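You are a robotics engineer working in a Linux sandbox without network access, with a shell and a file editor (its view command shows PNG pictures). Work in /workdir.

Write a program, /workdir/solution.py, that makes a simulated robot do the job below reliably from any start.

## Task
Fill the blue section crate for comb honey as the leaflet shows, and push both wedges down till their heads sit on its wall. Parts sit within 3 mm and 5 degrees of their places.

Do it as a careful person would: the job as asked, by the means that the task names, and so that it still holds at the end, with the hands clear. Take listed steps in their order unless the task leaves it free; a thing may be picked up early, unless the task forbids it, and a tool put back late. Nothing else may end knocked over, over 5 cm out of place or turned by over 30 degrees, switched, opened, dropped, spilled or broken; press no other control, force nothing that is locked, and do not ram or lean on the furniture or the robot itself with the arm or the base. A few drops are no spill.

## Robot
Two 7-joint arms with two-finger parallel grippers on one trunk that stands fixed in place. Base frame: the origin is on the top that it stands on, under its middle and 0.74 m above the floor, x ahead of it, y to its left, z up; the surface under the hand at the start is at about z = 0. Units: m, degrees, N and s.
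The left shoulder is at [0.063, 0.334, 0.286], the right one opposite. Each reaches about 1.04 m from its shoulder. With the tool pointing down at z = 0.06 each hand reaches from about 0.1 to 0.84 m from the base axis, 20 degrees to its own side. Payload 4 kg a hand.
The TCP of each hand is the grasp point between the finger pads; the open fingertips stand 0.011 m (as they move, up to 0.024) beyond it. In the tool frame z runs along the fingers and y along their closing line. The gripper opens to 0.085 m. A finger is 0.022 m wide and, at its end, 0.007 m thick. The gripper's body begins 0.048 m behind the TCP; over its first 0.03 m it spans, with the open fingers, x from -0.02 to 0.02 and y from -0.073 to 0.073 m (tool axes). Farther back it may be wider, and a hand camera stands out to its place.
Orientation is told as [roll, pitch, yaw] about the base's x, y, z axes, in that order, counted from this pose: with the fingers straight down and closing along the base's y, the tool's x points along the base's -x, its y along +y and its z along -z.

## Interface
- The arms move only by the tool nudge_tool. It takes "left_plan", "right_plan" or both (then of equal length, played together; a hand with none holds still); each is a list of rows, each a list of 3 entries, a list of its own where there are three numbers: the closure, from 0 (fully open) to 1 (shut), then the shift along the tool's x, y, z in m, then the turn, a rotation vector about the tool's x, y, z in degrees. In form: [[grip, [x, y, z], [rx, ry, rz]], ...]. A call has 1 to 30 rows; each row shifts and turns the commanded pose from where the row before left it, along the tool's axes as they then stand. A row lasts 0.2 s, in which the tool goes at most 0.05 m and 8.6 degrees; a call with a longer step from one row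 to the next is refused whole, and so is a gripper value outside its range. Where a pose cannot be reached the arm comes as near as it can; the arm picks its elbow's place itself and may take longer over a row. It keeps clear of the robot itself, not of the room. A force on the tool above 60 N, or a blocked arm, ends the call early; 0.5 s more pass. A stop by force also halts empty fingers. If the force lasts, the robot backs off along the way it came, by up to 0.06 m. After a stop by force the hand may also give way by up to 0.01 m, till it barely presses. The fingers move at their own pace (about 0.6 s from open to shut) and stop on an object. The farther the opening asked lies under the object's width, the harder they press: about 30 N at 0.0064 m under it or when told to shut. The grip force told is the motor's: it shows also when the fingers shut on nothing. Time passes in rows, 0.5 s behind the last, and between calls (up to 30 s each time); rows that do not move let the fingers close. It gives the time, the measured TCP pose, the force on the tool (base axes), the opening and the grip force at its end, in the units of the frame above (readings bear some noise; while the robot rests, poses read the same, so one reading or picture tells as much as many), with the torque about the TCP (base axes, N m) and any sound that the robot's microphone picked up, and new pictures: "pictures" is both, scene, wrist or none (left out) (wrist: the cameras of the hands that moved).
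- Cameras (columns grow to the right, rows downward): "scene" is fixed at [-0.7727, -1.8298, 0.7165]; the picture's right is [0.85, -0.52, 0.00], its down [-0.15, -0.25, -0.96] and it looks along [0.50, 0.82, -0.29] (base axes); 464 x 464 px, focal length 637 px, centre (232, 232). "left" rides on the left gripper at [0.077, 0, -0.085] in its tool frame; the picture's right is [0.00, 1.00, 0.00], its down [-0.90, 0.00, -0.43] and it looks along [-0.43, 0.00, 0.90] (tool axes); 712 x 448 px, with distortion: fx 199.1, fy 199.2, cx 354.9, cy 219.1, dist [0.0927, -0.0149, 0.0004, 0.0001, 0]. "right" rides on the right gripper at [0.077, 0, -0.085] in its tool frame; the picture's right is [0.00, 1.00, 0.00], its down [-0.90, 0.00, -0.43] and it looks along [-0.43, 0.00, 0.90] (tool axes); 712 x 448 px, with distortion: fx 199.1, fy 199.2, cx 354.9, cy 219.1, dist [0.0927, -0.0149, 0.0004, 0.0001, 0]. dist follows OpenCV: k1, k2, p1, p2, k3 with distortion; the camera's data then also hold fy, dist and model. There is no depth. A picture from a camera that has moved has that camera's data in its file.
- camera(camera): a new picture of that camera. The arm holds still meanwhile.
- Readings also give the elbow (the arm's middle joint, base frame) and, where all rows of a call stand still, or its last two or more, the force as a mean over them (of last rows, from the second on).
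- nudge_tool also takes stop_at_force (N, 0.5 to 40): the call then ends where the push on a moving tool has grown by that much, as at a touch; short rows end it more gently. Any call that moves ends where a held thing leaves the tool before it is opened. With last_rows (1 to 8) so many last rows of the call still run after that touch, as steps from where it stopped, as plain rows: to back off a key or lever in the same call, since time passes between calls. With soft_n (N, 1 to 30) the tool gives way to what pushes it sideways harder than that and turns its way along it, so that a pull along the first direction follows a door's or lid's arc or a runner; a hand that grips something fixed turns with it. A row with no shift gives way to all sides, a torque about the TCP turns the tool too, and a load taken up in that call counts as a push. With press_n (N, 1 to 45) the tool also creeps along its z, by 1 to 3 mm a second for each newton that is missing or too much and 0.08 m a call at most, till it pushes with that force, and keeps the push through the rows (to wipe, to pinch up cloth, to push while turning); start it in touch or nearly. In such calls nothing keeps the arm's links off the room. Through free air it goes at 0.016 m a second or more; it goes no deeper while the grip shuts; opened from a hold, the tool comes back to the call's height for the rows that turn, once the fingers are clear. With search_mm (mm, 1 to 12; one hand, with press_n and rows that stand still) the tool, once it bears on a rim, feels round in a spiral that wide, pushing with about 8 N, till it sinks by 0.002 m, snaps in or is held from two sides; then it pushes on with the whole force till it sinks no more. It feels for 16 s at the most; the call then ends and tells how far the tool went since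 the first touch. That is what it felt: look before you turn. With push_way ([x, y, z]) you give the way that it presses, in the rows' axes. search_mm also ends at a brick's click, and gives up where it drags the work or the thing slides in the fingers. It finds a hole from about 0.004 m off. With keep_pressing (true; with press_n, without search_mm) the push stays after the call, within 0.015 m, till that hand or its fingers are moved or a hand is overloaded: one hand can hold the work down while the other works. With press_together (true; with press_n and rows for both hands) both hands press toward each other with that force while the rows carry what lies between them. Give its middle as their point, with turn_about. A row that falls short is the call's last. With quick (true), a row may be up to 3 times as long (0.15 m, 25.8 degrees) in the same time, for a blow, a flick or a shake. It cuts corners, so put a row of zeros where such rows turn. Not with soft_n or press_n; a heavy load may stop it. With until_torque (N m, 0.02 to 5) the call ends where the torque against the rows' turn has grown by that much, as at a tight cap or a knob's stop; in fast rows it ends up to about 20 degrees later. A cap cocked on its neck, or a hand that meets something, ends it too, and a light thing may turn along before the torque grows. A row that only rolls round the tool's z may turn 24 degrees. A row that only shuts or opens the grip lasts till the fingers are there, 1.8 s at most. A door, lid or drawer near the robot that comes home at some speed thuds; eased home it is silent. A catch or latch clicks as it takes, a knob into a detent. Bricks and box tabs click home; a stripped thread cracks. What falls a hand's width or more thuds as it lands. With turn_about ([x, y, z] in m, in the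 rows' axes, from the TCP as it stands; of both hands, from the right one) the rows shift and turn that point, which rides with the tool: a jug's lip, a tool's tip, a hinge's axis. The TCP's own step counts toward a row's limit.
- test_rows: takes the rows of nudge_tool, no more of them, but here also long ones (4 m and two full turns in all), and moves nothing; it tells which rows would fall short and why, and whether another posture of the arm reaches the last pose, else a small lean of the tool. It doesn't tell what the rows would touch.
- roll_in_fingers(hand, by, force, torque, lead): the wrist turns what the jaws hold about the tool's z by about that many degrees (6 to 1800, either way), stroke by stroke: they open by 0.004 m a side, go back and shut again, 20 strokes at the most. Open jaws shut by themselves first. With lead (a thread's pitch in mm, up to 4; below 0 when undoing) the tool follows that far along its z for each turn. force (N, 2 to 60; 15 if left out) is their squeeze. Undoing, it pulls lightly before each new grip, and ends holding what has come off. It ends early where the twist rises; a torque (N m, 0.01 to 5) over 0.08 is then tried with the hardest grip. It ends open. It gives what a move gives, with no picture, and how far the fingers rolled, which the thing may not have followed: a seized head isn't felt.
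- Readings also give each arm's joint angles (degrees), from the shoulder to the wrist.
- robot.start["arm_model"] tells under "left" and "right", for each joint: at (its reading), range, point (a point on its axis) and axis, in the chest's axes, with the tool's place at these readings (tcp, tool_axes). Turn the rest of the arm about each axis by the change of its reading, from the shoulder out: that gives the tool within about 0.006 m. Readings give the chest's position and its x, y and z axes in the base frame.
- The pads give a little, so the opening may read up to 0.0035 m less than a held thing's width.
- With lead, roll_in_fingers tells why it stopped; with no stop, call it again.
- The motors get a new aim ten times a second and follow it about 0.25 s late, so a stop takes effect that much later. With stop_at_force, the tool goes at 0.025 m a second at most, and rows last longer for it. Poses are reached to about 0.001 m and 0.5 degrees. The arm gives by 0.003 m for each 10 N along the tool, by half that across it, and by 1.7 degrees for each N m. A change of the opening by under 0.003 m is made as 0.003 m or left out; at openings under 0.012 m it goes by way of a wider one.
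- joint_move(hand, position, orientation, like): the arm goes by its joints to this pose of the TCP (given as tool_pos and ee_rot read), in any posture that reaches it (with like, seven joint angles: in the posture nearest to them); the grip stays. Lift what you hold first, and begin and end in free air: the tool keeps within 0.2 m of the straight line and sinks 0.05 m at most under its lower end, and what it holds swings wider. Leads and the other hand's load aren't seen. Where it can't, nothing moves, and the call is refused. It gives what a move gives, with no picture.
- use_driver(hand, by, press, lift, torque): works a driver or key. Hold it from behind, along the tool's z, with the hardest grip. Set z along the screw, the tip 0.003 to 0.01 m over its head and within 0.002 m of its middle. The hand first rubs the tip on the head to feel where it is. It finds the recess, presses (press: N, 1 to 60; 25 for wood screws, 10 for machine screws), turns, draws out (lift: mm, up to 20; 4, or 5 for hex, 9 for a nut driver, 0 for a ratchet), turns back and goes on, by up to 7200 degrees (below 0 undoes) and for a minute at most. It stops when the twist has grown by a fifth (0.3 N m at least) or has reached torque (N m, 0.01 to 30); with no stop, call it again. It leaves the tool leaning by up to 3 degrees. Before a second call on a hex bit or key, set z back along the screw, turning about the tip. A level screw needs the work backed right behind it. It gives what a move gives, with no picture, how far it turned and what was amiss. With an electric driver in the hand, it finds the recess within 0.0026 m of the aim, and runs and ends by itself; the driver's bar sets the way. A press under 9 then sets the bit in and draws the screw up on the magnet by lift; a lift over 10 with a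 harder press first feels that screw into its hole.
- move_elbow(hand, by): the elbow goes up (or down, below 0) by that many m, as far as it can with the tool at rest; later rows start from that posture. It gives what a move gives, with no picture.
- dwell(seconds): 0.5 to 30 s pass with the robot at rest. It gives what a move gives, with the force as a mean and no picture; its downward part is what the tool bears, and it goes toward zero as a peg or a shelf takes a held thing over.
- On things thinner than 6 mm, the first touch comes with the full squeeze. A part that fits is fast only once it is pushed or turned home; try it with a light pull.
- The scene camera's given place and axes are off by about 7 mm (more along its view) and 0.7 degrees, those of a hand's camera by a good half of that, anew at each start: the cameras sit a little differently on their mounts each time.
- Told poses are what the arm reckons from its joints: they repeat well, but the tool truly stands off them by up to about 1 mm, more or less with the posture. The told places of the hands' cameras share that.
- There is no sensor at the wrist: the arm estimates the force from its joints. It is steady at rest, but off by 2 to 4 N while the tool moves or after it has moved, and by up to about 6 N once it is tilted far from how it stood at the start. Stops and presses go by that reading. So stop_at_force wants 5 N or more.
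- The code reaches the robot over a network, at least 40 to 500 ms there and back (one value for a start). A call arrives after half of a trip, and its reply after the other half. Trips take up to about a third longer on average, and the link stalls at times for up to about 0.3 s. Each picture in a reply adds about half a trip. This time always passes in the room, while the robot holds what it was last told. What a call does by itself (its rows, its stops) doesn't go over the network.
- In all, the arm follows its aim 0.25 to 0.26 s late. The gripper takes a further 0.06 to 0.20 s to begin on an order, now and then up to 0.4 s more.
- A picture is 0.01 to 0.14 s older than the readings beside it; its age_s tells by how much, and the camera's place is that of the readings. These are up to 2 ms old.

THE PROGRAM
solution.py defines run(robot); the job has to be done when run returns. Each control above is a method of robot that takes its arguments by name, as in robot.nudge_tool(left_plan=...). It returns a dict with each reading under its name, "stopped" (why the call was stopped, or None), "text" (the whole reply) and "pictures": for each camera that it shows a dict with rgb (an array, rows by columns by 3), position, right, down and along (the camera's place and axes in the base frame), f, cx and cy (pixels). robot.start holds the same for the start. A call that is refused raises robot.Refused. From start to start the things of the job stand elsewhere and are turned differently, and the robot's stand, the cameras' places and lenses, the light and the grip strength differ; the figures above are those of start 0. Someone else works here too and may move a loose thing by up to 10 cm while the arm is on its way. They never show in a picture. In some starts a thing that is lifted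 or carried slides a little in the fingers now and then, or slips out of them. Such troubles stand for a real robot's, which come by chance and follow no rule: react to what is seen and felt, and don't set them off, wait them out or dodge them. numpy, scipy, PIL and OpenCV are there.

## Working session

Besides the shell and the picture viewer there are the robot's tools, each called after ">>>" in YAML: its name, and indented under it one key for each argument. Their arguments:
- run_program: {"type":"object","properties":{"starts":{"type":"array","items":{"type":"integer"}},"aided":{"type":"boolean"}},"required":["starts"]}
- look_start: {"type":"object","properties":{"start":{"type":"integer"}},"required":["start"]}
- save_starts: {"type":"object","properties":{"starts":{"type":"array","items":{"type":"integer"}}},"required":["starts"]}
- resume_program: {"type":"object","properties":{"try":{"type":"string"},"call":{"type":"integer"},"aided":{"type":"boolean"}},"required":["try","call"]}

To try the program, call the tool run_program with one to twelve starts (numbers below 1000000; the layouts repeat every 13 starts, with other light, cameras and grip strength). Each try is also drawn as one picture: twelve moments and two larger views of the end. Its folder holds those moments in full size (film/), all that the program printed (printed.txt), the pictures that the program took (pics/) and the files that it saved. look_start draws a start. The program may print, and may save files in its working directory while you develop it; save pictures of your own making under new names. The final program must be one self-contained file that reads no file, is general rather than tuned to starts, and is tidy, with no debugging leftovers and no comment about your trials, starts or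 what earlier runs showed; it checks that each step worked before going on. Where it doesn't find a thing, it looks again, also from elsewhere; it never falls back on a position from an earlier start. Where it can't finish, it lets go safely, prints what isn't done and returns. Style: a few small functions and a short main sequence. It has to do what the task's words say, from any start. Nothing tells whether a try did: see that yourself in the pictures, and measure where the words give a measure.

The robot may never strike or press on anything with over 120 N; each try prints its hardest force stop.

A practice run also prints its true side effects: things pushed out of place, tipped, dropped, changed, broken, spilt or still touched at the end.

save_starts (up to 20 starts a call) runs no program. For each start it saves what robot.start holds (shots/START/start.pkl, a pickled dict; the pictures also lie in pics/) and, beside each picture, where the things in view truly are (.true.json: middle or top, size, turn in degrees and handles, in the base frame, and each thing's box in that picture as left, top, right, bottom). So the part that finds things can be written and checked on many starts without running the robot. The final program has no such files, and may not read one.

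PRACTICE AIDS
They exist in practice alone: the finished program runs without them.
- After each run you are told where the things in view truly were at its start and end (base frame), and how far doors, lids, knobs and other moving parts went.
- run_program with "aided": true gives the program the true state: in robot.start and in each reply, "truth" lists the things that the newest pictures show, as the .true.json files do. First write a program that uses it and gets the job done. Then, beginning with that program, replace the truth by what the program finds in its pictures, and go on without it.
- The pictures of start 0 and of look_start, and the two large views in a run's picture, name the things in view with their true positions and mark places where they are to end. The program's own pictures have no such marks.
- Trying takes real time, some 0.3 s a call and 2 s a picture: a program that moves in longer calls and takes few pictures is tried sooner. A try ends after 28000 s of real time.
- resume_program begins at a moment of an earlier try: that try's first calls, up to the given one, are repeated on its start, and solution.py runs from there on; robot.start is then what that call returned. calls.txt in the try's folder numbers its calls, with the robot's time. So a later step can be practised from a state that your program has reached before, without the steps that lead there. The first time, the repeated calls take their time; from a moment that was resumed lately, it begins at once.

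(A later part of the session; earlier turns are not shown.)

```bash
cd /workdir && cat src/a_geometry.py src/b_parts.py src/c_arms.py
```

```text
"""Fills the section crate as its leaflet shows: separator, back row, front row, follower, wedges."""
from contextlib import suppress
from dataclasses import dataclass, replace
from functools import cached_property, lru_cache
from itertools import islice, permutations, product

import cv2
import numpy as np
from scipy import ndimage
from scipy.linalg import block_diag
from scipy.spatial.transform import Rotation

MM = 0.001
HANDS = ("left", "right")
UP = np.array([0.0, 0.0, 1.0])
DOWN = np.diag([-1.0, 1.0, -1.0, 1.0])
inv = np.linalg.inv


class Trouble(Exception):
    """A step did not work."""


# ---------------------------------------------------------------- geometry

def pose(x=0.0, y=0.0, z=0.0, roll=0.0, pitch=0.0, yaw=0.0):
    T = np.eye(4)
    T[:3, :3] = Rotation.from_euler("xyz", [roll, pitch, yaw], degrees=True).as_matrix()
    T[:3, 3] = x, y, z
    return T


def twist(v):
    """The pose made of a shift v[:3] and a rotation vector v[3:]."""
    T = np.eye(4)
    T[:3, :3] = cv2.Rodrigues(np.array(v[3:], float))[0]
    T[:3, 3] = v[:3]
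    return T


def between(A, B):
    """Shift and rotation vector from pose A to pose B, in A's axes."""
    D = inv(A) @ B
    return np.r_[D[:3, 3], Rotation.from_matrix(D[:3, :3]).as_rotvec()]


def apart(A, B):
    """Distance and angle in degrees between two poses."""
    v = between(A, B)
    return np.array([norm(v[:3]), np.degrees(norm(v[3:]))])


def apply(T, points):
    return points @ np.swapaxes(T[..., :3, :3], -1, -2) + T[..., None, :3, 3]


def raised(T, height):
    return pose(z=height) @ T


def aligned(T, direction, pivot):
    """T, turned about a point till its axis that is nearest to the direction lies along it."""
    axes = np.c_[T[:3, :3], -T[:3, :3]]
    return pose(*pivot) @ twist(np.r_[0, 0, 0, np.cross(axes[:, (direction @ axes).argmax()], direction)]) @ pose(*-pivot) @ T


def norm(v):
    return np.linalg.norm(v, axis=-1)


def unit(v):
    return v / np.maximum(norm(v), 1e-12)[..., None]


def rod_distance(points, a, b, radius):
    along = b - a
    t = np.clip(((points - a) * along).sum(-1) / (along * along).sum(-1), 0, 1)
    return norm(points - a - t[..., None] * along) - radius


def block(x, y, z, top_x=None, top_y=None):
    """The corners of a box from three ranges in mm; its top may span other ranges than its foot."""
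    levels = (z[0], x, y), (z[1], top_x or x, top_y or y)
    return np.array([[a, b, c] for c, xs, ys in levels for a in xs for b in ys]) * MM


def mirrored(blocks, axis):
    return blocks + [b * (1 - 2 * np.eye(3)[axis]) for b in blocks]


class Solid:
    """A union of blocks."""

    def __init__(self, blocks):
        self.corners = np.array(blocks)
        a, b, c = (self.corners[:, i] for i in ([0, 4, 0, 2, 0, 1], [1, 5, 1, 3, 2, 3], [2, 6, 4, 6, 4, 5]))
        normals = unit(np.cross(b - a, c - a))
        normals *= np.sign((normals * (a - self.corners.mean(1, keepdims=True))).sum(-1))[..., None]
        self.planes = np.dstack([normals, -(normals * a).sum(-1)]).swapaxes(0, 1).reshape(-1, 4).astype(np.float32)
        self.low, self.high = self.corners.min((0, 1)), self.corners.max((0, 1))
        self.middle, self.radius = (self.low + self.high) / 2, norm(self.high - self.low) / 2

    def heights(self, points):
        """How far points lie outside the faces, by face, block and point."""
        heights = self.planes[:, :3] @ points.reshape(-1, 3).T.astype(np.float32) + self.planes[:, 3:]
        return heights.reshape(6, len(self.corners), -1)

    def distance(self, points):
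        """Distance of points from the nearest block's outermost face; below 0 inside."""
        return self.heights(points).max(0).min(0).reshape(points.shape[:-1])

    def blocks_way(self, eye, points):
        """Whether the straight way from the eye to each point leads through the solid."""
        outside = self.heights(eye)
        rate = self.heights(points) - outside
        cross, inward = -outside / (rate + 1e-12), rate < 0
        return ((cross * inward).max(0).clip(0) < np.where(inward, 1, cross).min(0).clip(None, 1)).any(0)

    @lru_cache
    def edges(self, step):
        """Points on the blocks' edges and the edges' directions."""
        points, directions = [], []
        for corners, i, bit in product(self.corners, range(8), (1, 2, 4)):
            if not i & bit:
                along = corners[i + bit] - corners[i]
                count = int(norm(along) / step) + 1
                points += [corners[i] + k * along for k in (np.arange(count) + 0.5) / count]
                directions += [unit(along)] * count
        return np.array(points), np.array(directions)

    @lru_cache
    def creases(self, step):
        """The edge points at which the solid's surface bends, with their directions."""
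        points, directions = self.edges(step)
        u, v = (np.eye(3)[(np.abs(directions).argmax(1) + k) % 3] * 0.3 * MM for k in (1, 2))
        filled = sum(self.distance(points + a * u + b * v) < 0 for a, b in product((-1, 1), repeat=2))
        return points[filled % 2 == 1], directions[filled % 2 == 1]

    @lru_cache
    def surface(self, step):
        """Points spread over the faces and corners."""
        points = []
        for c in self.corners:
            shares = [np.linspace(0, 1, int(norm(c[bit] - c[0]) / step) + 2) for bit in (4, 2, 1)]
            k = np.array([k for k in product(*shares) if 0 in k or 1 in k])
            points.append(np.einsum("ni,nj,nk->nijk", *np.stack([1 - k.T, k.T], -1)).reshape(-1, 8) @ c)
        points = np.vstack(points)
        return points[self.distance(points) > -0.1 * MM]

# ---------------------------------------------------------------- the parts
# Each has its origin in the middle of its foot, x along its length and z up.

PARTS = ("separator", "section", "follower", "wedge")
SHAPES = {
    "crate": Solid(
        mirrored([block((-114, 114), (61.5, 66.5), (0, 75))], 1)
        + [block((-94, 94), y, (0, 5)) for y in ((-61.5, -36.3), (-27.4, 7.3), (16, 48.1), (57, 61.5))]
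        + [block((-14.5, 14.5), (-61.5, 61.5), (0, 5))]
        + mirrored([block((109, 114), (-61.5, 9.1), (0, 75)), block((109, 114), (12.8, 61.5), (0, 75)),
                    block((109, 114), (9.1, 12.8), (0, 25)), block((94, 109), (-61.5, 61.5), (0, 5)),
                    block((46, 52), (-61.5, -56.5), (30, 75)), block((78, 84), (-61.5, -56.5), (30, 75))], 0)),
    "section": Solid(
        [block((-54, 54), (-24, 24), z) for z in ((0, 3), (105, 108))] + [block((-51, 51), (-0.5, 0.5), (3, 105))]
        + mirrored([block((51, 54), (-24, 24), (3, 105))], 0)),
    "separator": Solid(
        [block((-108, 108), (-1.5, 1.5), (0, 11.5))]
        + [block(x, (-1.5, 1.5), (11.5, 74)) for x in ((-118, -94), (-14, 14), (94, 118))]
        + [block(x, (-1.5, 1.5), z) for x in ((-94, -14), (14, 94)) for z in ((11.5, 18), (22, 34), (38, 50), (54, 74))]),
    "follower": Solid([block((-108, 108), (-5, 5), (0, 85)), block((-30, 30), (-5, 5), (85, 135), top_x=(-24, 24))]),
    "wedge": Solid([block((-12, 12), (-2, 3), (0, 52), top_y=(-2, 10)), block((-12, 12), (-10, 10), (52, 82))]),
    "wedge rack": Solid([block((-65, 65), (-30, 30), (0, 10))] + mirrored([block((15, 55), (-15, 15), (10, 60))], 0)),
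    "board rack": Solid([block((-80, 80), (-50, 50), (0, 10))] + mirrored(
        [block((42, 58), (y, y + 6), (10, 42)) for y in (-33.5, -22.5, 13, 31)], 0)),
    "open pads": Solid(mirrored([block((-11, 11), (42.6, 49), (-26.4, 10))], 1)),
}


def turned(kind, **angles):
    """A turn about a part's middle."""
    return pose(*SHAPES[kind].middle) @ pose(**angles) @ pose(*-SHAPES[kind].middle)


@lru_cache
def symmetries(kind):
    """The turns that leave a part as it is, or of a wedge its head."""
    return [turned(kind, pitch=pitch, yaw=yaw) for pitch in ((0, 90, 180, 270) if kind == "section" else (0,)) for yaw in (0, 180)]


@lru_cache
def shape_with(kind, contents):
    return Solid(np.vstack([SHAPES[kind].corners] + [apply(part.pose, part.shape.corners) for part in contents]))


@dataclass(eq=False)
class Thing:
    """A thing and where it is. Its contents are things given in its own axes."""
    kind: str
    pose: np.ndarray
    contents: tuple = ()

    @property
    def shape(self):
        return shape_with(self.kind, self.contents) if self.contents else SHAPES[self.kind]

    @property
    def middle(self):
        return apply(self.pose, self.shape.middle[None])[0]

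    @property
    def points(self):
        return apply(self.pose, self.shape.edges(0.015)[0])

    def levelled(self):
        """The thing, set level if it nearly is."""
        level = aligned(self.pose, UP, self.middle)
        return replace(self, pose=level if apart(level, self.pose)[1] < 2 else self.pose)

    def top_up(self):
        """The thing, with that of its like sides as its top that faces up the most."""
        return replace(self, pose=max((self.pose @ turn for turn in symmetries(self.kind)[::2]), key=lambda T: T[2, 2]))


BENCH_WIDTH, LEAFLET_HEIGHT, LEAFLET_FEET = 0.70, 0.27, (0.13, 0.31)
CHART_STEP, CHART_REACH = 0.005, 1.5


@dataclass
class Bench:
    """The bench, in axes whose x runs out from the wall behind it, and how far out leaflets may stand along that wall."""
    frame: np.ndarray
    stations: tuple = (0,)
    feet: tuple = LEAFLET_FEET[1:]
    bare: np.ndarray = None

    def clearance(self, points):
        """How far the bare bench reaches round the spots under these points."""
        return ndimage.map_coordinates(self.bare, (apply(inv(self.frame), points)[:, :2] + (0, CHART_REACH)).T / CHART_STEP, order=0)

    def depth(self, points):
        return (points - self.frame[:3, 3]) @ self.frame[:3, 0]

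    def gap(self, points):
        """Distance of points from the bench and from the leaflets, which stand like tents."""
        depth, along, z = np.moveaxis(apply(inv(self.frame), points), -1, 0)
        return np.minimum(z, np.maximum(z - LEAFLET_HEIGHT, 0.94 * (depth - np.interp(along, self.stations, self.feet)) + 0.34 * z))

# ---------------------------------------------------------------- the arms' shape and reach

SHOULDER = {"left": np.array([0.06, 0.33, 0.2857]), "right": np.array([0.06, -0.33, 0.2857])}
JOINT_SIGN = {"left": np.array([-1, 1, 1, 1, 1, 1, 1]), "right": np.array([1, 1, -1, 1, -1, 1, -1])}
UPPER_ARM, FOREARM, HAND_LENGTH, LINK_RADIUS = 0.4208, 0.3144, 0.3095, 0.047
JOINT_RANGE = np.array([[-175, -126, -175, 2, -175, -117, -175], [175, 126, 175, 145, 175, 117, 175]])
FLANGE = np.diag([-1.0, -1.0, 1.0])
FULL_OPENING = 0.085
MAST = [((0, 0, 0), (0, 0, 0.03), 0.05), ((0.025, 0, 0.085), (-0.09, 0, 0.085), 0.033),
        ((-0.005, 0, 0.1), (-0.14, 0, 0.76), 0.022), ((-0.14, -0.03, 0.85), (-0.14, 0.03, 0.85), 0.07)]


def fingertip(opening):
    """How far the fingertips stand beyond the TCP."""
    return np.interp(opening, [0, 0.024, 0.048, 0.06, 0.085], [0.024, 0.0235, 0.021, 0.019, 0.0115])


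@lru_cache
def fingers(opening):
    """Pads, knuckles, links and palm in the tool's axes."""
    w, t = opening / 2 / MM, fingertip(opening) / MM
    bend = np.interp(opening, [0, 0.06, 0.085], [-62, -80, -88])
    finger = [block((-11, 11), (w, w + 6.5), (t - 38, t)), block((-8, 8), (w + 6.5, w + 13), (t - 38, t - 5)),
              block((-14, 14), (w, w + 30), (t - 52, t - 39)),
              block((-14, 14), (50, 69), (bend - 7, t - 48), top_y=(w + 15, w + 31)),
              block((-19.5, 19.5), (6, 20), (-60, t - 38), top_y=(w, w + 13))]
    return Solid(mirrored(finger, 1) + [block((-20, 20), (-32, 32), (-80, -48)), block((-32, 32), (-42, 42), (-100, -72))])


WRIST = Solid([block((-34, 34), (-34, 34), (-190, -100)), block((62, 104), (-16, 16), (-114, -66)),
               block((34, 86), (-46, 46), (-178, -150)), block((-62, -34), (-18, 18), (-122, -84))])


def hand_points(opening, step=0.02):
    return np.vstack([fingers(round(opening, 3)).surface(step), WRIST.surface(max(2 * step, 0.015))])


def turn(axis, angles):
    return Rotation.from_rotvec(np.outer(angles, np.eye(3)["xyz".index(axis)])).as_matrix()


def links(hand, joints):
    """Elbows, wrists and tool poses for rows of joint angles."""
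    a = np.radians(np.atleast_2d(joints) * JOINT_SIGN[hand]).T
    R = turn("z", a[0]) @ turn("y", a[1])
    elbow = SHOULDER[hand] + UPPER_ARM * R[:, :, 2]
    R = R @ turn("z", a[2]) @ turn("y", a[3])
    wrist = elbow + FOREARM * R[:, :, 2]
    R = R @ turn("z", a[4]) @ turn("y", a[5]) @ turn("z", a[6]) @ FLANGE
    T = np.tile(np.eye(4), (len(R), 1, 1))
    T[:, :3, :3], T[:, :3, 3] = R, wrist + HAND_LENGTH * R[:, :, 2]
    return elbow, wrist, T


def posture(hand, tools, swivel=0.0):
    """Elbow-up joint angles for tool poses, NaN where they are out of reach."""
    tools = np.reshape(tools, (-1, 4, 4))
    reach = tools[:, :3, 3] - HAND_LENGTH * tools[:, :3, 2] - SHOULDER[hand]
    length = norm(reach)[:, None]
    along = reach / length
    side = np.cross([0, 0, 1], along)
    side /= norm(side)[:, None]
    out = np.cos(np.radians(swivel)) * np.cross(along, side) + np.sin(np.radians(swivel)) * side
    cos = (UPPER_ARM ** 2 + length ** 2 - FOREARM ** 2) / (2 * UPPER_ARM * length)
    reached, cos = cos[:, 0] < 1, np.minimum(cos, 1)
    upper = cos * along + np.sqrt(1 - cos ** 2) * out
    lean = np.where((upper * along)[:, :2].sum(1) < 0, -1, 1)
    a1, a2 = np.arctan2(lean * upper[:, 1], lean * upper[:, 0]), lean * np.arccos(np.clip(upper[:, 2], -1, 1))
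    R = turn("z", a1) @ turn("y", a2)
    fore = np.einsum("nji,nj->ni", R, reach - UPPER_ARM * upper)
    a3, a4 = np.arctan2(fore[:, 1], fore[:, 0]), np.arctan2(norm(fore[:, :2]), fore[:, 2])
    M = np.swapaxes(R @ turn("z", a3) @ turn("y", a4), 1, 2) @ tools[:, :3, :3] @ FLANGE
    a5, a6 = np.arctan2(M[:, 1, 2], M[:, 0, 2]), np.arccos(np.clip(M[:, 2, 2], -1, 1))
    joints = np.degrees(np.c_[a1, a2, a3, a4, a5, a6, np.arctan2(M[:, 2, 1], -M[:, 2, 0])]) * JOINT_SIGN[hand]
    return np.where(reached[:, None], joints, np.nan)


def joint_room(joints):
    """Degrees left to the nearest joint limit; a stretched elbow counts as one."""
    room = np.minimum(joints - JOINT_RANGE[0], JOINT_RANGE[1] - joints)
    room[..., 3] = np.minimum(room[..., 3], (joints[..., 3] - 10) / 2)
    return np.nan_to_num(room.min(-1), nan=-90)


def arm_rods(hand, joints):
    (elbow,), (wrist,), (T,) = links(hand, joints)
    a, b, c, d, e = apply(T, np.array([[0, 0, -0.08], [0, 0.04, -0.05], [0, -0.04, -0.05], [0.08, 0, -0.09], [0.06, 0, -0.16]]))
    return [(SHOULDER[hand], elbow, LINK_RADIUS), (elbow, wrist, LINK_RADIUS), (wrist, a, LINK_RADIUS),
            (b, c, 0.06), (d, e, 0.04)]


def other(hand):
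    return HANDS[hand == "left"]


@dataclass
class Room:
    """What an arm has to keep clear of."""
    bench: Bench
    things: list
    other_arm: np.ndarray

    def robot_gap(self, hand, joints, points):
        """For each posture, the distance of arm, hand and load from the rest of the robot and the wall, and of the forearm from all."""
        elbow, wrist, T = links(hand, joints)
        shoulder = SHOULDER[hand] + 0 * elbow
        k = np.linspace(0, 1, 7)[:, None, None]
        upper, fore, neck = (np.swapaxes(a + k * (b - a), 0, 1) for a, b in
                             ((shoulder + 0.3 * (elbow - shoulder), elbow), (elbow, wrist), (wrist, wrist + 0.13 * T[:, :3, 2])))
        cloud = np.concatenate([upper, fore, neck, apply(T, points)], 1)
        radius = np.where(np.arange(cloud.shape[1]) < 21, LINK_RADIUS, 0)
        foot = np.array([1, 1, 0])
        gap = self.bench.depth(cloud)
        far = SHOULDER[other(hand)]
        for a, b, r in MAST + arm_rods(other(hand), self.other_arm) + [(far * foot, far, LINK_RADIUS + 0.005)]:
            gap = np.minimum(gap, rod_distance(cloud, np.array(a), np.array(b), r))
        own = np.minimum(rod_distance(cloud[:, 14:], SHOULDER[hand] * foot, SHOULDER[hand], LINK_RADIUS + 0.005),
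                         rod_distance(cloud[:, 14:], shoulder[:, None], elbow[:, None], LINK_RADIUS))
        gap[:, 14:] = np.minimum(gap[:, 14:], own)
        gap[:, 7:21] = np.minimum(gap[:, 7:21], self.gap(cloud[:, 7:21], 0.11))
        return (gap - radius).min(1)

    def gap(self, cloud, reach=0.04):
        """Distance of points from the bench and from what stands there within some reach."""
        gap = self.bench.gap(cloud)
        for thing in self.things:
            local = apply(inv(thing.pose), cloud)
            near = (np.maximum(thing.shape.low - local, local - thing.shape.high) < reach).all(-1)
            gap[near] = np.minimum(gap[near], thing.shape.distance(local[near]))
        return gap

    def thing_gap(self, tools, points):
        """That distance for each tool pose, of points that ride on it."""
        return self.gap(apply(np.reshape(tools, (-1, 4, 4)), points)).min(1)
```

```bash
cd /workdir && cat src/d_pictures.py src/e_fitting.py
```

```text
# ---------------------------------------------------------------- pictures

BENCH_SHADE = (-0.09, -0.19, 4.7)


def ramp(x, low, high):
    return np.clip((x - low) / (high - low), 0, 1)


def shades(rgb):
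    """For each pixel the logarithms of red over green, of blue over green and of its brightness."""
    r, g, b = np.log(cv2.GaussianBlur(rgb, (0, 0), 0.7) + 6).transpose(2, 0, 1)
    return np.dstack([r - g, b - g, np.maximum(r, g)])


def colour_maps(rgb, cast):
    """How much each pixel looks like each material, from 0 to 1."""
    u, v, light = (shades(rgb) - cast).astype(np.float32).transpose(2, 0, 1)
    lit = ramp(light + v.clip(0), 3.2, 3.6)
    bright = ramp(light, min(5.05, 5.47 - cast[2]), min(5.35, 5.54 - cast[2]))
    pale = bright * ramp(u, -0.14, -0.08) * ramp(u, 0.24, 0.16) * ramp(v, -0.45, -0.35)
    return {"greenish": ramp(u, 0.04, 0) * ramp(u, -0.36, -0.28) * ramp(v, -0.03, -0.08) * ramp(v, -0.42, -0.34) * ramp(light, 5.45, 5.35) * lit,
            "bench": ramp(np.abs(u - BENCH_SHADE[0]), 0.08, 0.06) * ramp(np.abs(v - BENCH_SHADE[1]), 0.08, 0.06) * (1 - bright) * lit,
            "wood": ramp(u, 0.12, 0.2) * ramp(u, 0.5, 0.42) * ramp(v, -0.3, -0.42) * lit,
            "floor": ramp(u, 0.05, 0.1) * ramp(u, 0.34, 0.28) * ramp(v, -0.32, -0.26) * ramp(light, 5.2, 5.0) * lit,
            "blue": ramp(u, -0.1, -0.25) * ramp(v, 0.08, 0.22),
            "pale": pale,
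            "cream": np.maximum(pale, ramp(u + 0.1 * bright, 0.01, 0.07) * ramp(u + 0.2 * v, 0.25, 0.17) * ramp(v, -0.08, -0.15) * lit),
            "green": ramp(u, -0.1, -0.25) * ramp(v, -0.36, -0.48),
            "orange": ramp(u, 0.36, 0.48) * ramp(v, -0.25, -0.38),
            "brown": ramp(u + 0.12 * bright, 0.18, 0.26) * ramp(v - 0.08 * bright, -0.25, -0.36)}


class Lens:
    """A camera's projection."""

    def __init__(self, picture):
        self.focal = np.array([picture["f"], picture.get("fy", picture["f"])])
        self.centre = np.array([picture["cx"], picture["cy"]]) - 0.5
        self.distortion = np.array(picture.get("dist", np.zeros(5)), float)
        self.size = picture["rgb"].shape[1::-1]
        coarse = np.stack(np.meshgrid(*(np.arange(1.5, n, 4) for n in self.size)), -1)
        flat = cv2.undistortPoints(((coarse - self.centre) / self.focal).reshape(-1, 1, 2), np.eye(3), self.distortion)
        self.rays = unit(np.dstack([flat.reshape(coarse.shape), np.ones(coarse.shape[:2])]))

    def pixels(self, local):
        """Pixels of points given in the camera's axes; far off the picture where they are not in front."""
        x, y = np.moveaxis(local[..., :2] / np.maximum(local[..., 2:], 1e-4), -1, 0)
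        k1, k2, p1, p2 = self.distortion[:4]
        r = x * x + y * y
        gain = 1 + k1 * r + k2 * r * r
        bent = np.stack([x * gain + 2 * p1 * x * y + p2 * (r + 2 * x * x), y * gain + 2 * p2 * x * y + p1 * (r + 2 * y * y)], -1)
        return np.where((r < 4.5)[..., None], bent * self.focal + self.centre, -1000)


def told_frame(picture):
    frame = np.eye(4)
    frame[:3] = np.array([picture[k] for k in ("right", "down", "along", "position")]).T
    frame[:3, :3] = Rotation.from_matrix(frame[:3, :3]).as_matrix()
    return frame


class Camera:
    """A camera, its colour cast, and where it sits: in its hand's tool axes, or in the room."""

    def __init__(self, picture, carrier):
        self.lens, self.cast, self.mount = Lens(picture), np.zeros(3), inv(carrier) @ told_frame(picture)


class View:
    """A picture, where it was taken from, and which of its pixels the robot doesn't cover."""

    def __init__(self, camera, rgb, carrier, rods=(), own_hand=None, other_hands=()):
        self.camera, self.lens, self.carrier, self.other_hands = camera, camera.lens, carrier, list(other_hands)
        self.rgb = rgb.astype(np.float32)
        rays = self.lens.rays.reshape(-1, 3)
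        covered = own_hand.blocks_way(camera.mount[:3, 3], apply(camera.mount, rays)) if own_hand else np.zeros(len(rays), bool)
        for a, b, radius in rods:
            balls = apply(inv(self.frame), np.linspace(a, b, int(2 * norm(np.subtract(a, b)) / radius) + 2))
            along = (rays @ balls.T).clip(0)
            covered |= (norm(balls) ** 2 - along ** 2 < radius ** 2).any(1)
        free = cv2.erode((~covered).reshape(self.lens.rays.shape[:2]).astype(np.float32), np.ones((3, 3)))
        self.free = cv2.resize(free, self.lens.size)

    @property
    def frame(self):
        return self.carrier @ self.camera.mount

    @cached_property
    def maps(self):
        return {name: np.uint8(255 * share * self.free) for name, share in colour_maps(self.rgb, self.camera.cast).items()}

    def project(self, points):
        return self.lens.pixels(apply(inv(self.frame), points))

    def shows(self, material, points):
        """How much the picture looks like a material at a two-dimensional array of points."""
        return sample(self.maps[material], self.project(points)) / np.float32(255)


def sample(image, pixels):
    """Picture values at a two-dimensional array of pixels; 0 outside."""
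    return cv2.remap(image, pixels.astype(np.float32), None, cv2.INTER_LINEAR)


def plane(z, step, centre=(0.3, 0.0), half=(0.7, 1.1)):
    x, y = (np.arange(c - h, c + h, step) for c, h in zip(centre, half))
    return np.stack(np.broadcast_arrays(x[:, None], y[None, :], z), -1)


def find_bench(views):
    """The bench, as the strip of its colour with the wooden wall behind it and the floor before it."""
    grid = plane(0.0, 0.012)
    seen = {name: np.max([view.shows(name, grid) for view in views], 0) > 0.7 for name in ("greenish", "wood", "floor")}
    bench = ndimage.binary_opening(seen["greenish"], np.ones((2, 2)))
    cells = [grid[mask][:, :2] for mask in (bench, seen["wood"] & ~bench, seen["floor"] & ~bench)]
    in_room = np.array([v.frame[:2, 3] for v in views] + [s[:2] for s in SHOULDER.values()])
    leeway = [0.05] * len(views) + [0.085] * len(SHOULDER)
    bins, width, wide, narrow = np.arange(-1.6, 1.6, 0.005), round(BENCH_WIDTH / 0.005), 40, 6
    front = np.arange(wide, len(bins) - width - wide)
    back, best = front + width, []
    for angle in np.radians(np.arange(0, 360, 1.0)):
        normal = np.array([np.cos(angle), np.sin(angle)])
        b, w, f = (np.r_[0, np.cumsum(np.histogram(c @ normal, bins)[0])] for c in cells)
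        edge = b - w - f
        sharp = sum(s * (edge[i + narrow] - 2 * edge[i] + edge[i - narrow]) for s, i in ((1, front), (-1, back)))
        sides = w[back + wide] - w[back] + f[front] - f[front - wide] - f[back + wide] + f[back]
        score = (2 * (b[back] - b[front]) + 4 * sharp + sides) * (bins[back] > (in_room @ normal + leeway).max())
        best.append((score.max(), np.degrees(angle), bins[back[score.argmax()]]))
    _, angle, distance = max(best)
    return Bench(pose(yaw=angle) @ pose(distance, yaw=180))


def balance(camera, views, bench):
    """Takes a camera's colour cast from how the bench looks in its views."""
    strip, own = apply(bench.frame, plane(0.0, 0.01, (0.5, 0), (0.17, 1.2))), [view for view in views if view.camera is camera]
    seen = np.vstack([sample(shades(view.rgb), view.project(strip))[view.shows("greenish", strip) > 0.9] for view in own])
    camera.cast = np.median(np.vstack([seen, BENCH_SHADE]), 0) - BENCH_SHADE
    for view in own:
        del view.maps


def chart(bench, views, things):
    """Notes where the bench is bare. Leaflets stand neither there nor where a known thing does."""
    grid = plane(0.0, CHART_STEP, (BENCH_WIDTH / 2, 0), (BENCH_WIDTH / 2, CHART_REACH))
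    cells, depth = apply(bench.frame, grid), grid[..., 0]
    free = ndimage.binary_opening(np.max([view.shows("bench", cells) for view in views], 0) > 0.7, np.ones((3, 3)))
    bench.bare = ndimage.distance_transform_edt(free) * CHART_STEP
    for thing in things:
        free |= thing.shape.distance(apply(inv(thing.pose), cells)) < 0.015
    for post in (*SHOULDER.values(), 0):
        free |= norm((cells - post)[..., :2]) < 0.065
    feet = np.where(free & (depth > LEAFLET_FEET[0] - MM), depth + CHART_STEP, np.inf).min(0).clip(*LEAFLET_FEET)
    bench.stations, bench.feet = grid[0, :, 1], ndimage.maximum_filter1d(feet, 11)

# ---------------------------------------------------------------- fitting shapes to pictures

def slack(x, y, z, roll, pitch, yaw):
    """How far a pose is likely to be off, from mm and degrees, as the stiffness that holds it."""
    return np.diag(np.r_[np.array([x, y, z]) * MM, np.radians([roll, pitch, yaw])] ** -2)


def seen_from(T, stiffness):
    """A slack in the axes of a pose."""
    axes = block_diag(T[:3, :3], T[:3, :3])
    return axes.T @ stiffness @ axes


STANDING, FALLEN = slack(20, 20, 1, 0.2, 0.2, 10), slack(10, 10, 10, 8, 8, 8)
SEATED, FIXED = slack(2, 2, 2, 0.2, 0.2, 1), slack(*[0.001] * 6)
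RAW_MOUNT, TURNED_MOUNT = slack(4, 4, 4, 0.4, 0.4, 0.4), slack(0.2, 0.2, 0.2, 0.4, 0.4, 0.4)
KNOWN_MOUNT, OTHER_ARM = slack(0.2, 0.2, 0.2, 0.12, 0.12, 0.12), slack(0.8, 0.8, 0.8, 0.15, 0.15, 0.15)
BLURS = (5, 2.5, 1.3, 0.8)


def in_sight(view, points, things):
    """Which of the points the view shows, with these things about."""
    eye = view.frame[:3, 3]
    shown = sample(view.free, view.project(points)[None])[0] > 0.99
    points = points + 0.6 * MM * unit(eye - points)
    for shape, T in [(thing.shape, thing.pose) for thing in things] + view.other_hands:
        near = shown & (rod_distance(apply(T, shape.middle[None]), eye, points, shape.radius) < 0)
        shown[near] = ~shape.blocks_way(apply(inv(T), eye[None])[0], apply(inv(T), points[near]))
    return shown


class Trace:
    """The picture's edges across a thing's own, and how the thing's move there as it or the camera moves."""

    def __init__(self, view, thing, things, reach):
        self.view, self.thing = view, thing
        to_camera = inv(view.frame) @ thing.pose
        distance = norm(apply(to_camera, thing.shape.middle[None])[0])
        points, directions = thing.shape.creases(0.003 if distance < 1.3 * view.lens.focal[0] * MM else 0.006)
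        grazed = thing.shape.distance(points + 0.006 * unit(inv(to_camera)[:3, 3] - points)) < 0.6 * MM
        shown = in_sight(view, apply(thing.pose, points), things) & ~grazed
        self.points, self.directions = points[shown], directions[shown]
        self.count = len(self.points)
        if not self.count:
            return
        local = apply(to_camera, self.points)
        self.pixels = view.lens.pixels(local)
        flow = np.stack([view.lens.pixels(local + 1e-5 * axis) - self.pixels for axis in np.eye(3)], -1) / 1e-5
        along = np.einsum("nij,nj->ni", flow, self.directions @ to_camera[:3, :3].T)
        self.weight = np.minimum(norm(along) * 0.002, 1)
        along = unit(along)
        self.across = along[:, ::-1] * (1, -1)
        rate = np.einsum("ni,nij->nj", self.across, flow)
        own, carried = rate @ to_camera[:3, :3], -rate @ view.camera.mount[:3, :3].T
        self.rates = np.c_[own, np.cross(self.points, own), carried, np.cross(apply(view.camera.mount, local), carried)]
        steps = np.arange(-reach - 1, reach + 1.1, 0.5)
        line = self.pixels[:, None] + steps[:, None] * self.across[:, None]
        strip = np.mean([sample(view.rgb, line + k * along[:, None]) for k in (-2, -1, 0, 1, 2)], 0)
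        change = norm(strip[:, 2:] - strip[:, :-2])
        before, here, after = change[:, :-2], change[:, 1:-1], change[:, 2:]
        contrast = here / (norm(strip[:, 2:-2]) + 60)
        self.strength = ((here > before) & (here >= after)) * ramp(contrast, 0.015, 0.08)
        self.offsets = steps[2:-2] + 0.25 * (after - before) / np.maximum(2 * here - before - after, 1e-6)

    def pull(self, motion, blur):
        """For each point, how far across its edge seems to lie, and how surely."""
        fits = self.strength * np.exp(-0.5 * ((self.offsets - (self.rates @ motion)[:, None]) / blur) ** 2)
        total = fits.sum(1)
        return (fits * self.offsets).sum(1) / (total + 1e-9), total / (total + 0.15) * self.weight


def fit(views, slacks, others=(), mount_slack=KNOWN_MOUNT, blurs=BLURS):
    """Moves the things in slacks, and the cameras on their mounts, till their edges lie on those in the views."""
    things, cameras = list(slacks), list(dict.fromkeys(view.camera for view in views))
    stiffness = block_diag(*slacks.values(), *[mount_slack] * len(cameras))
    moved = np.zeros(len(stiffness))
    for blur in blurs:
        traces = [Trace(view, thing, [*things, *others], round(2.5 * blur) + 1) for view in views for thing in things]
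        traces = [t for t in traces if t.count]
        columns = [np.r_[6 * things.index(t.thing) + np.arange(6), 6 * (len(things) + cameras.index(t.view.camera)) + np.arange(6)]
                   for t in traces]
        motion = 0 * moved
        for share in np.linspace(1, 0.6, 8):
            matrix, push = stiffness.copy(), -stiffness @ moved
            for trace, own in zip(traces, columns):
                offset, sure = trace.pull(motion[own], blur * share)
                weighted = trace.rates.T * sure / (0.6 + blur * share) ** 2
                matrix[np.ix_(own, own)] += weighted @ trace.rates
                push[own] += weighted @ offset
            motion = np.linalg.solve(matrix, push)
        moved += motion
        steps = [twist(v) for v in motion.reshape(-1, 6)]
        for thing, step in zip(things, steps):
            thing.pose = thing.pose @ step
        for camera, step in zip(cameras, steps[len(things):]):
            camera.mount = step @ camera.mount


def support(views, thing, others):
    """The share of a thing's edges in view that the pictures show, and how many points tell so."""
    traces = [Trace(view, thing, [thing, *others], 2) for view in views]
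    found, count = (sum(values) for values in zip((0, 0), *[(t.pull(np.zeros(12), 0.5)[1].sum(), t.weight.sum()) for t in traces if t.count]))
    return found / (count + 5), count


def examine(views, slacks, others, mount_slack=KNOWN_MOUNT, blurs=BLURS):
    """Fits the things and tells each one's support. The cameras' mounts stay as they were."""
    mounts = {view.camera: view.camera.mount for view in views}
    fit(views, slacks, others, mount_slack, blurs)
    shares = [support(views, thing, [t for t in (*slacks, *others) if t is not thing])[0] for thing in slacks]
    for camera, mount in mounts.items():
        camera.mount = mount
    return shares


def best_fit(views, guesses, others, mount_slack, least=2):
    """Fits guess after guess till one's first thing is well supported, and gives that support and the guess's things.

    A guess is things with their slacks, and the blurs to use. The farther from the first guess, the better a fit has to be."""
    tried, expected = [], None
    for slacks, blurs in guesses:
        thing = next(iter(slacks))
        expected = expected if tried else thing.middle
        shares = examine(views, slacks, others, mount_slack, blurs)
        doubt = 0.05 * bool(tried) + 0.1 * ramp(norm(thing.middle - expected), 0.005, 0.02)
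        tried.append((sum(shares) - doubt, shares[0], *slacks))
        best = max(tried, key=lambda entry: entry[0])
        if len(tried) >= least and best[1] > 0.65:
            break
    return best[1:]


def around(thing):
    """Guesses for a thing that rests about where it is thought to."""
    thing = thing.levelled()
    yield {replace(thing): seen_from(thing.pose, SEATED)}, BLURS[2:]
    for x, y in (0, 0), (0, 0.008), (0, -0.008), (0.008, 0), (-0.008, 0):
        yield {replace(thing, pose=thing.pose @ pose(x, y)): seen_from(thing.pose, STANDING)}, BLURS
    if thing.kind in PARTS:
        yield {replace(thing): FALLEN}, BLURS


def calibrate(camera, views):
    """Corrects where a hand's camera sits, by the open fingers' pads in its pictures."""
    view = View(camera, np.mean([v.rgb for v in views if v.camera is camera], 0), np.eye(4))
    pads, told, tried = Thing("open pads", np.eye(4)), camera.mount, []
    for shift in product((-0.004, 0, 0.004), repeat=3):
        camera.mount = pose(*shift) @ told
        fit([view], {pads: FIXED}, (), RAW_MOUNT, (8, *BLURS))
        tried.append((support([view], pads, ())[0], camera.mount))
    camera.mount = max(tried, key=lambda entry: entry[0])[1]
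```

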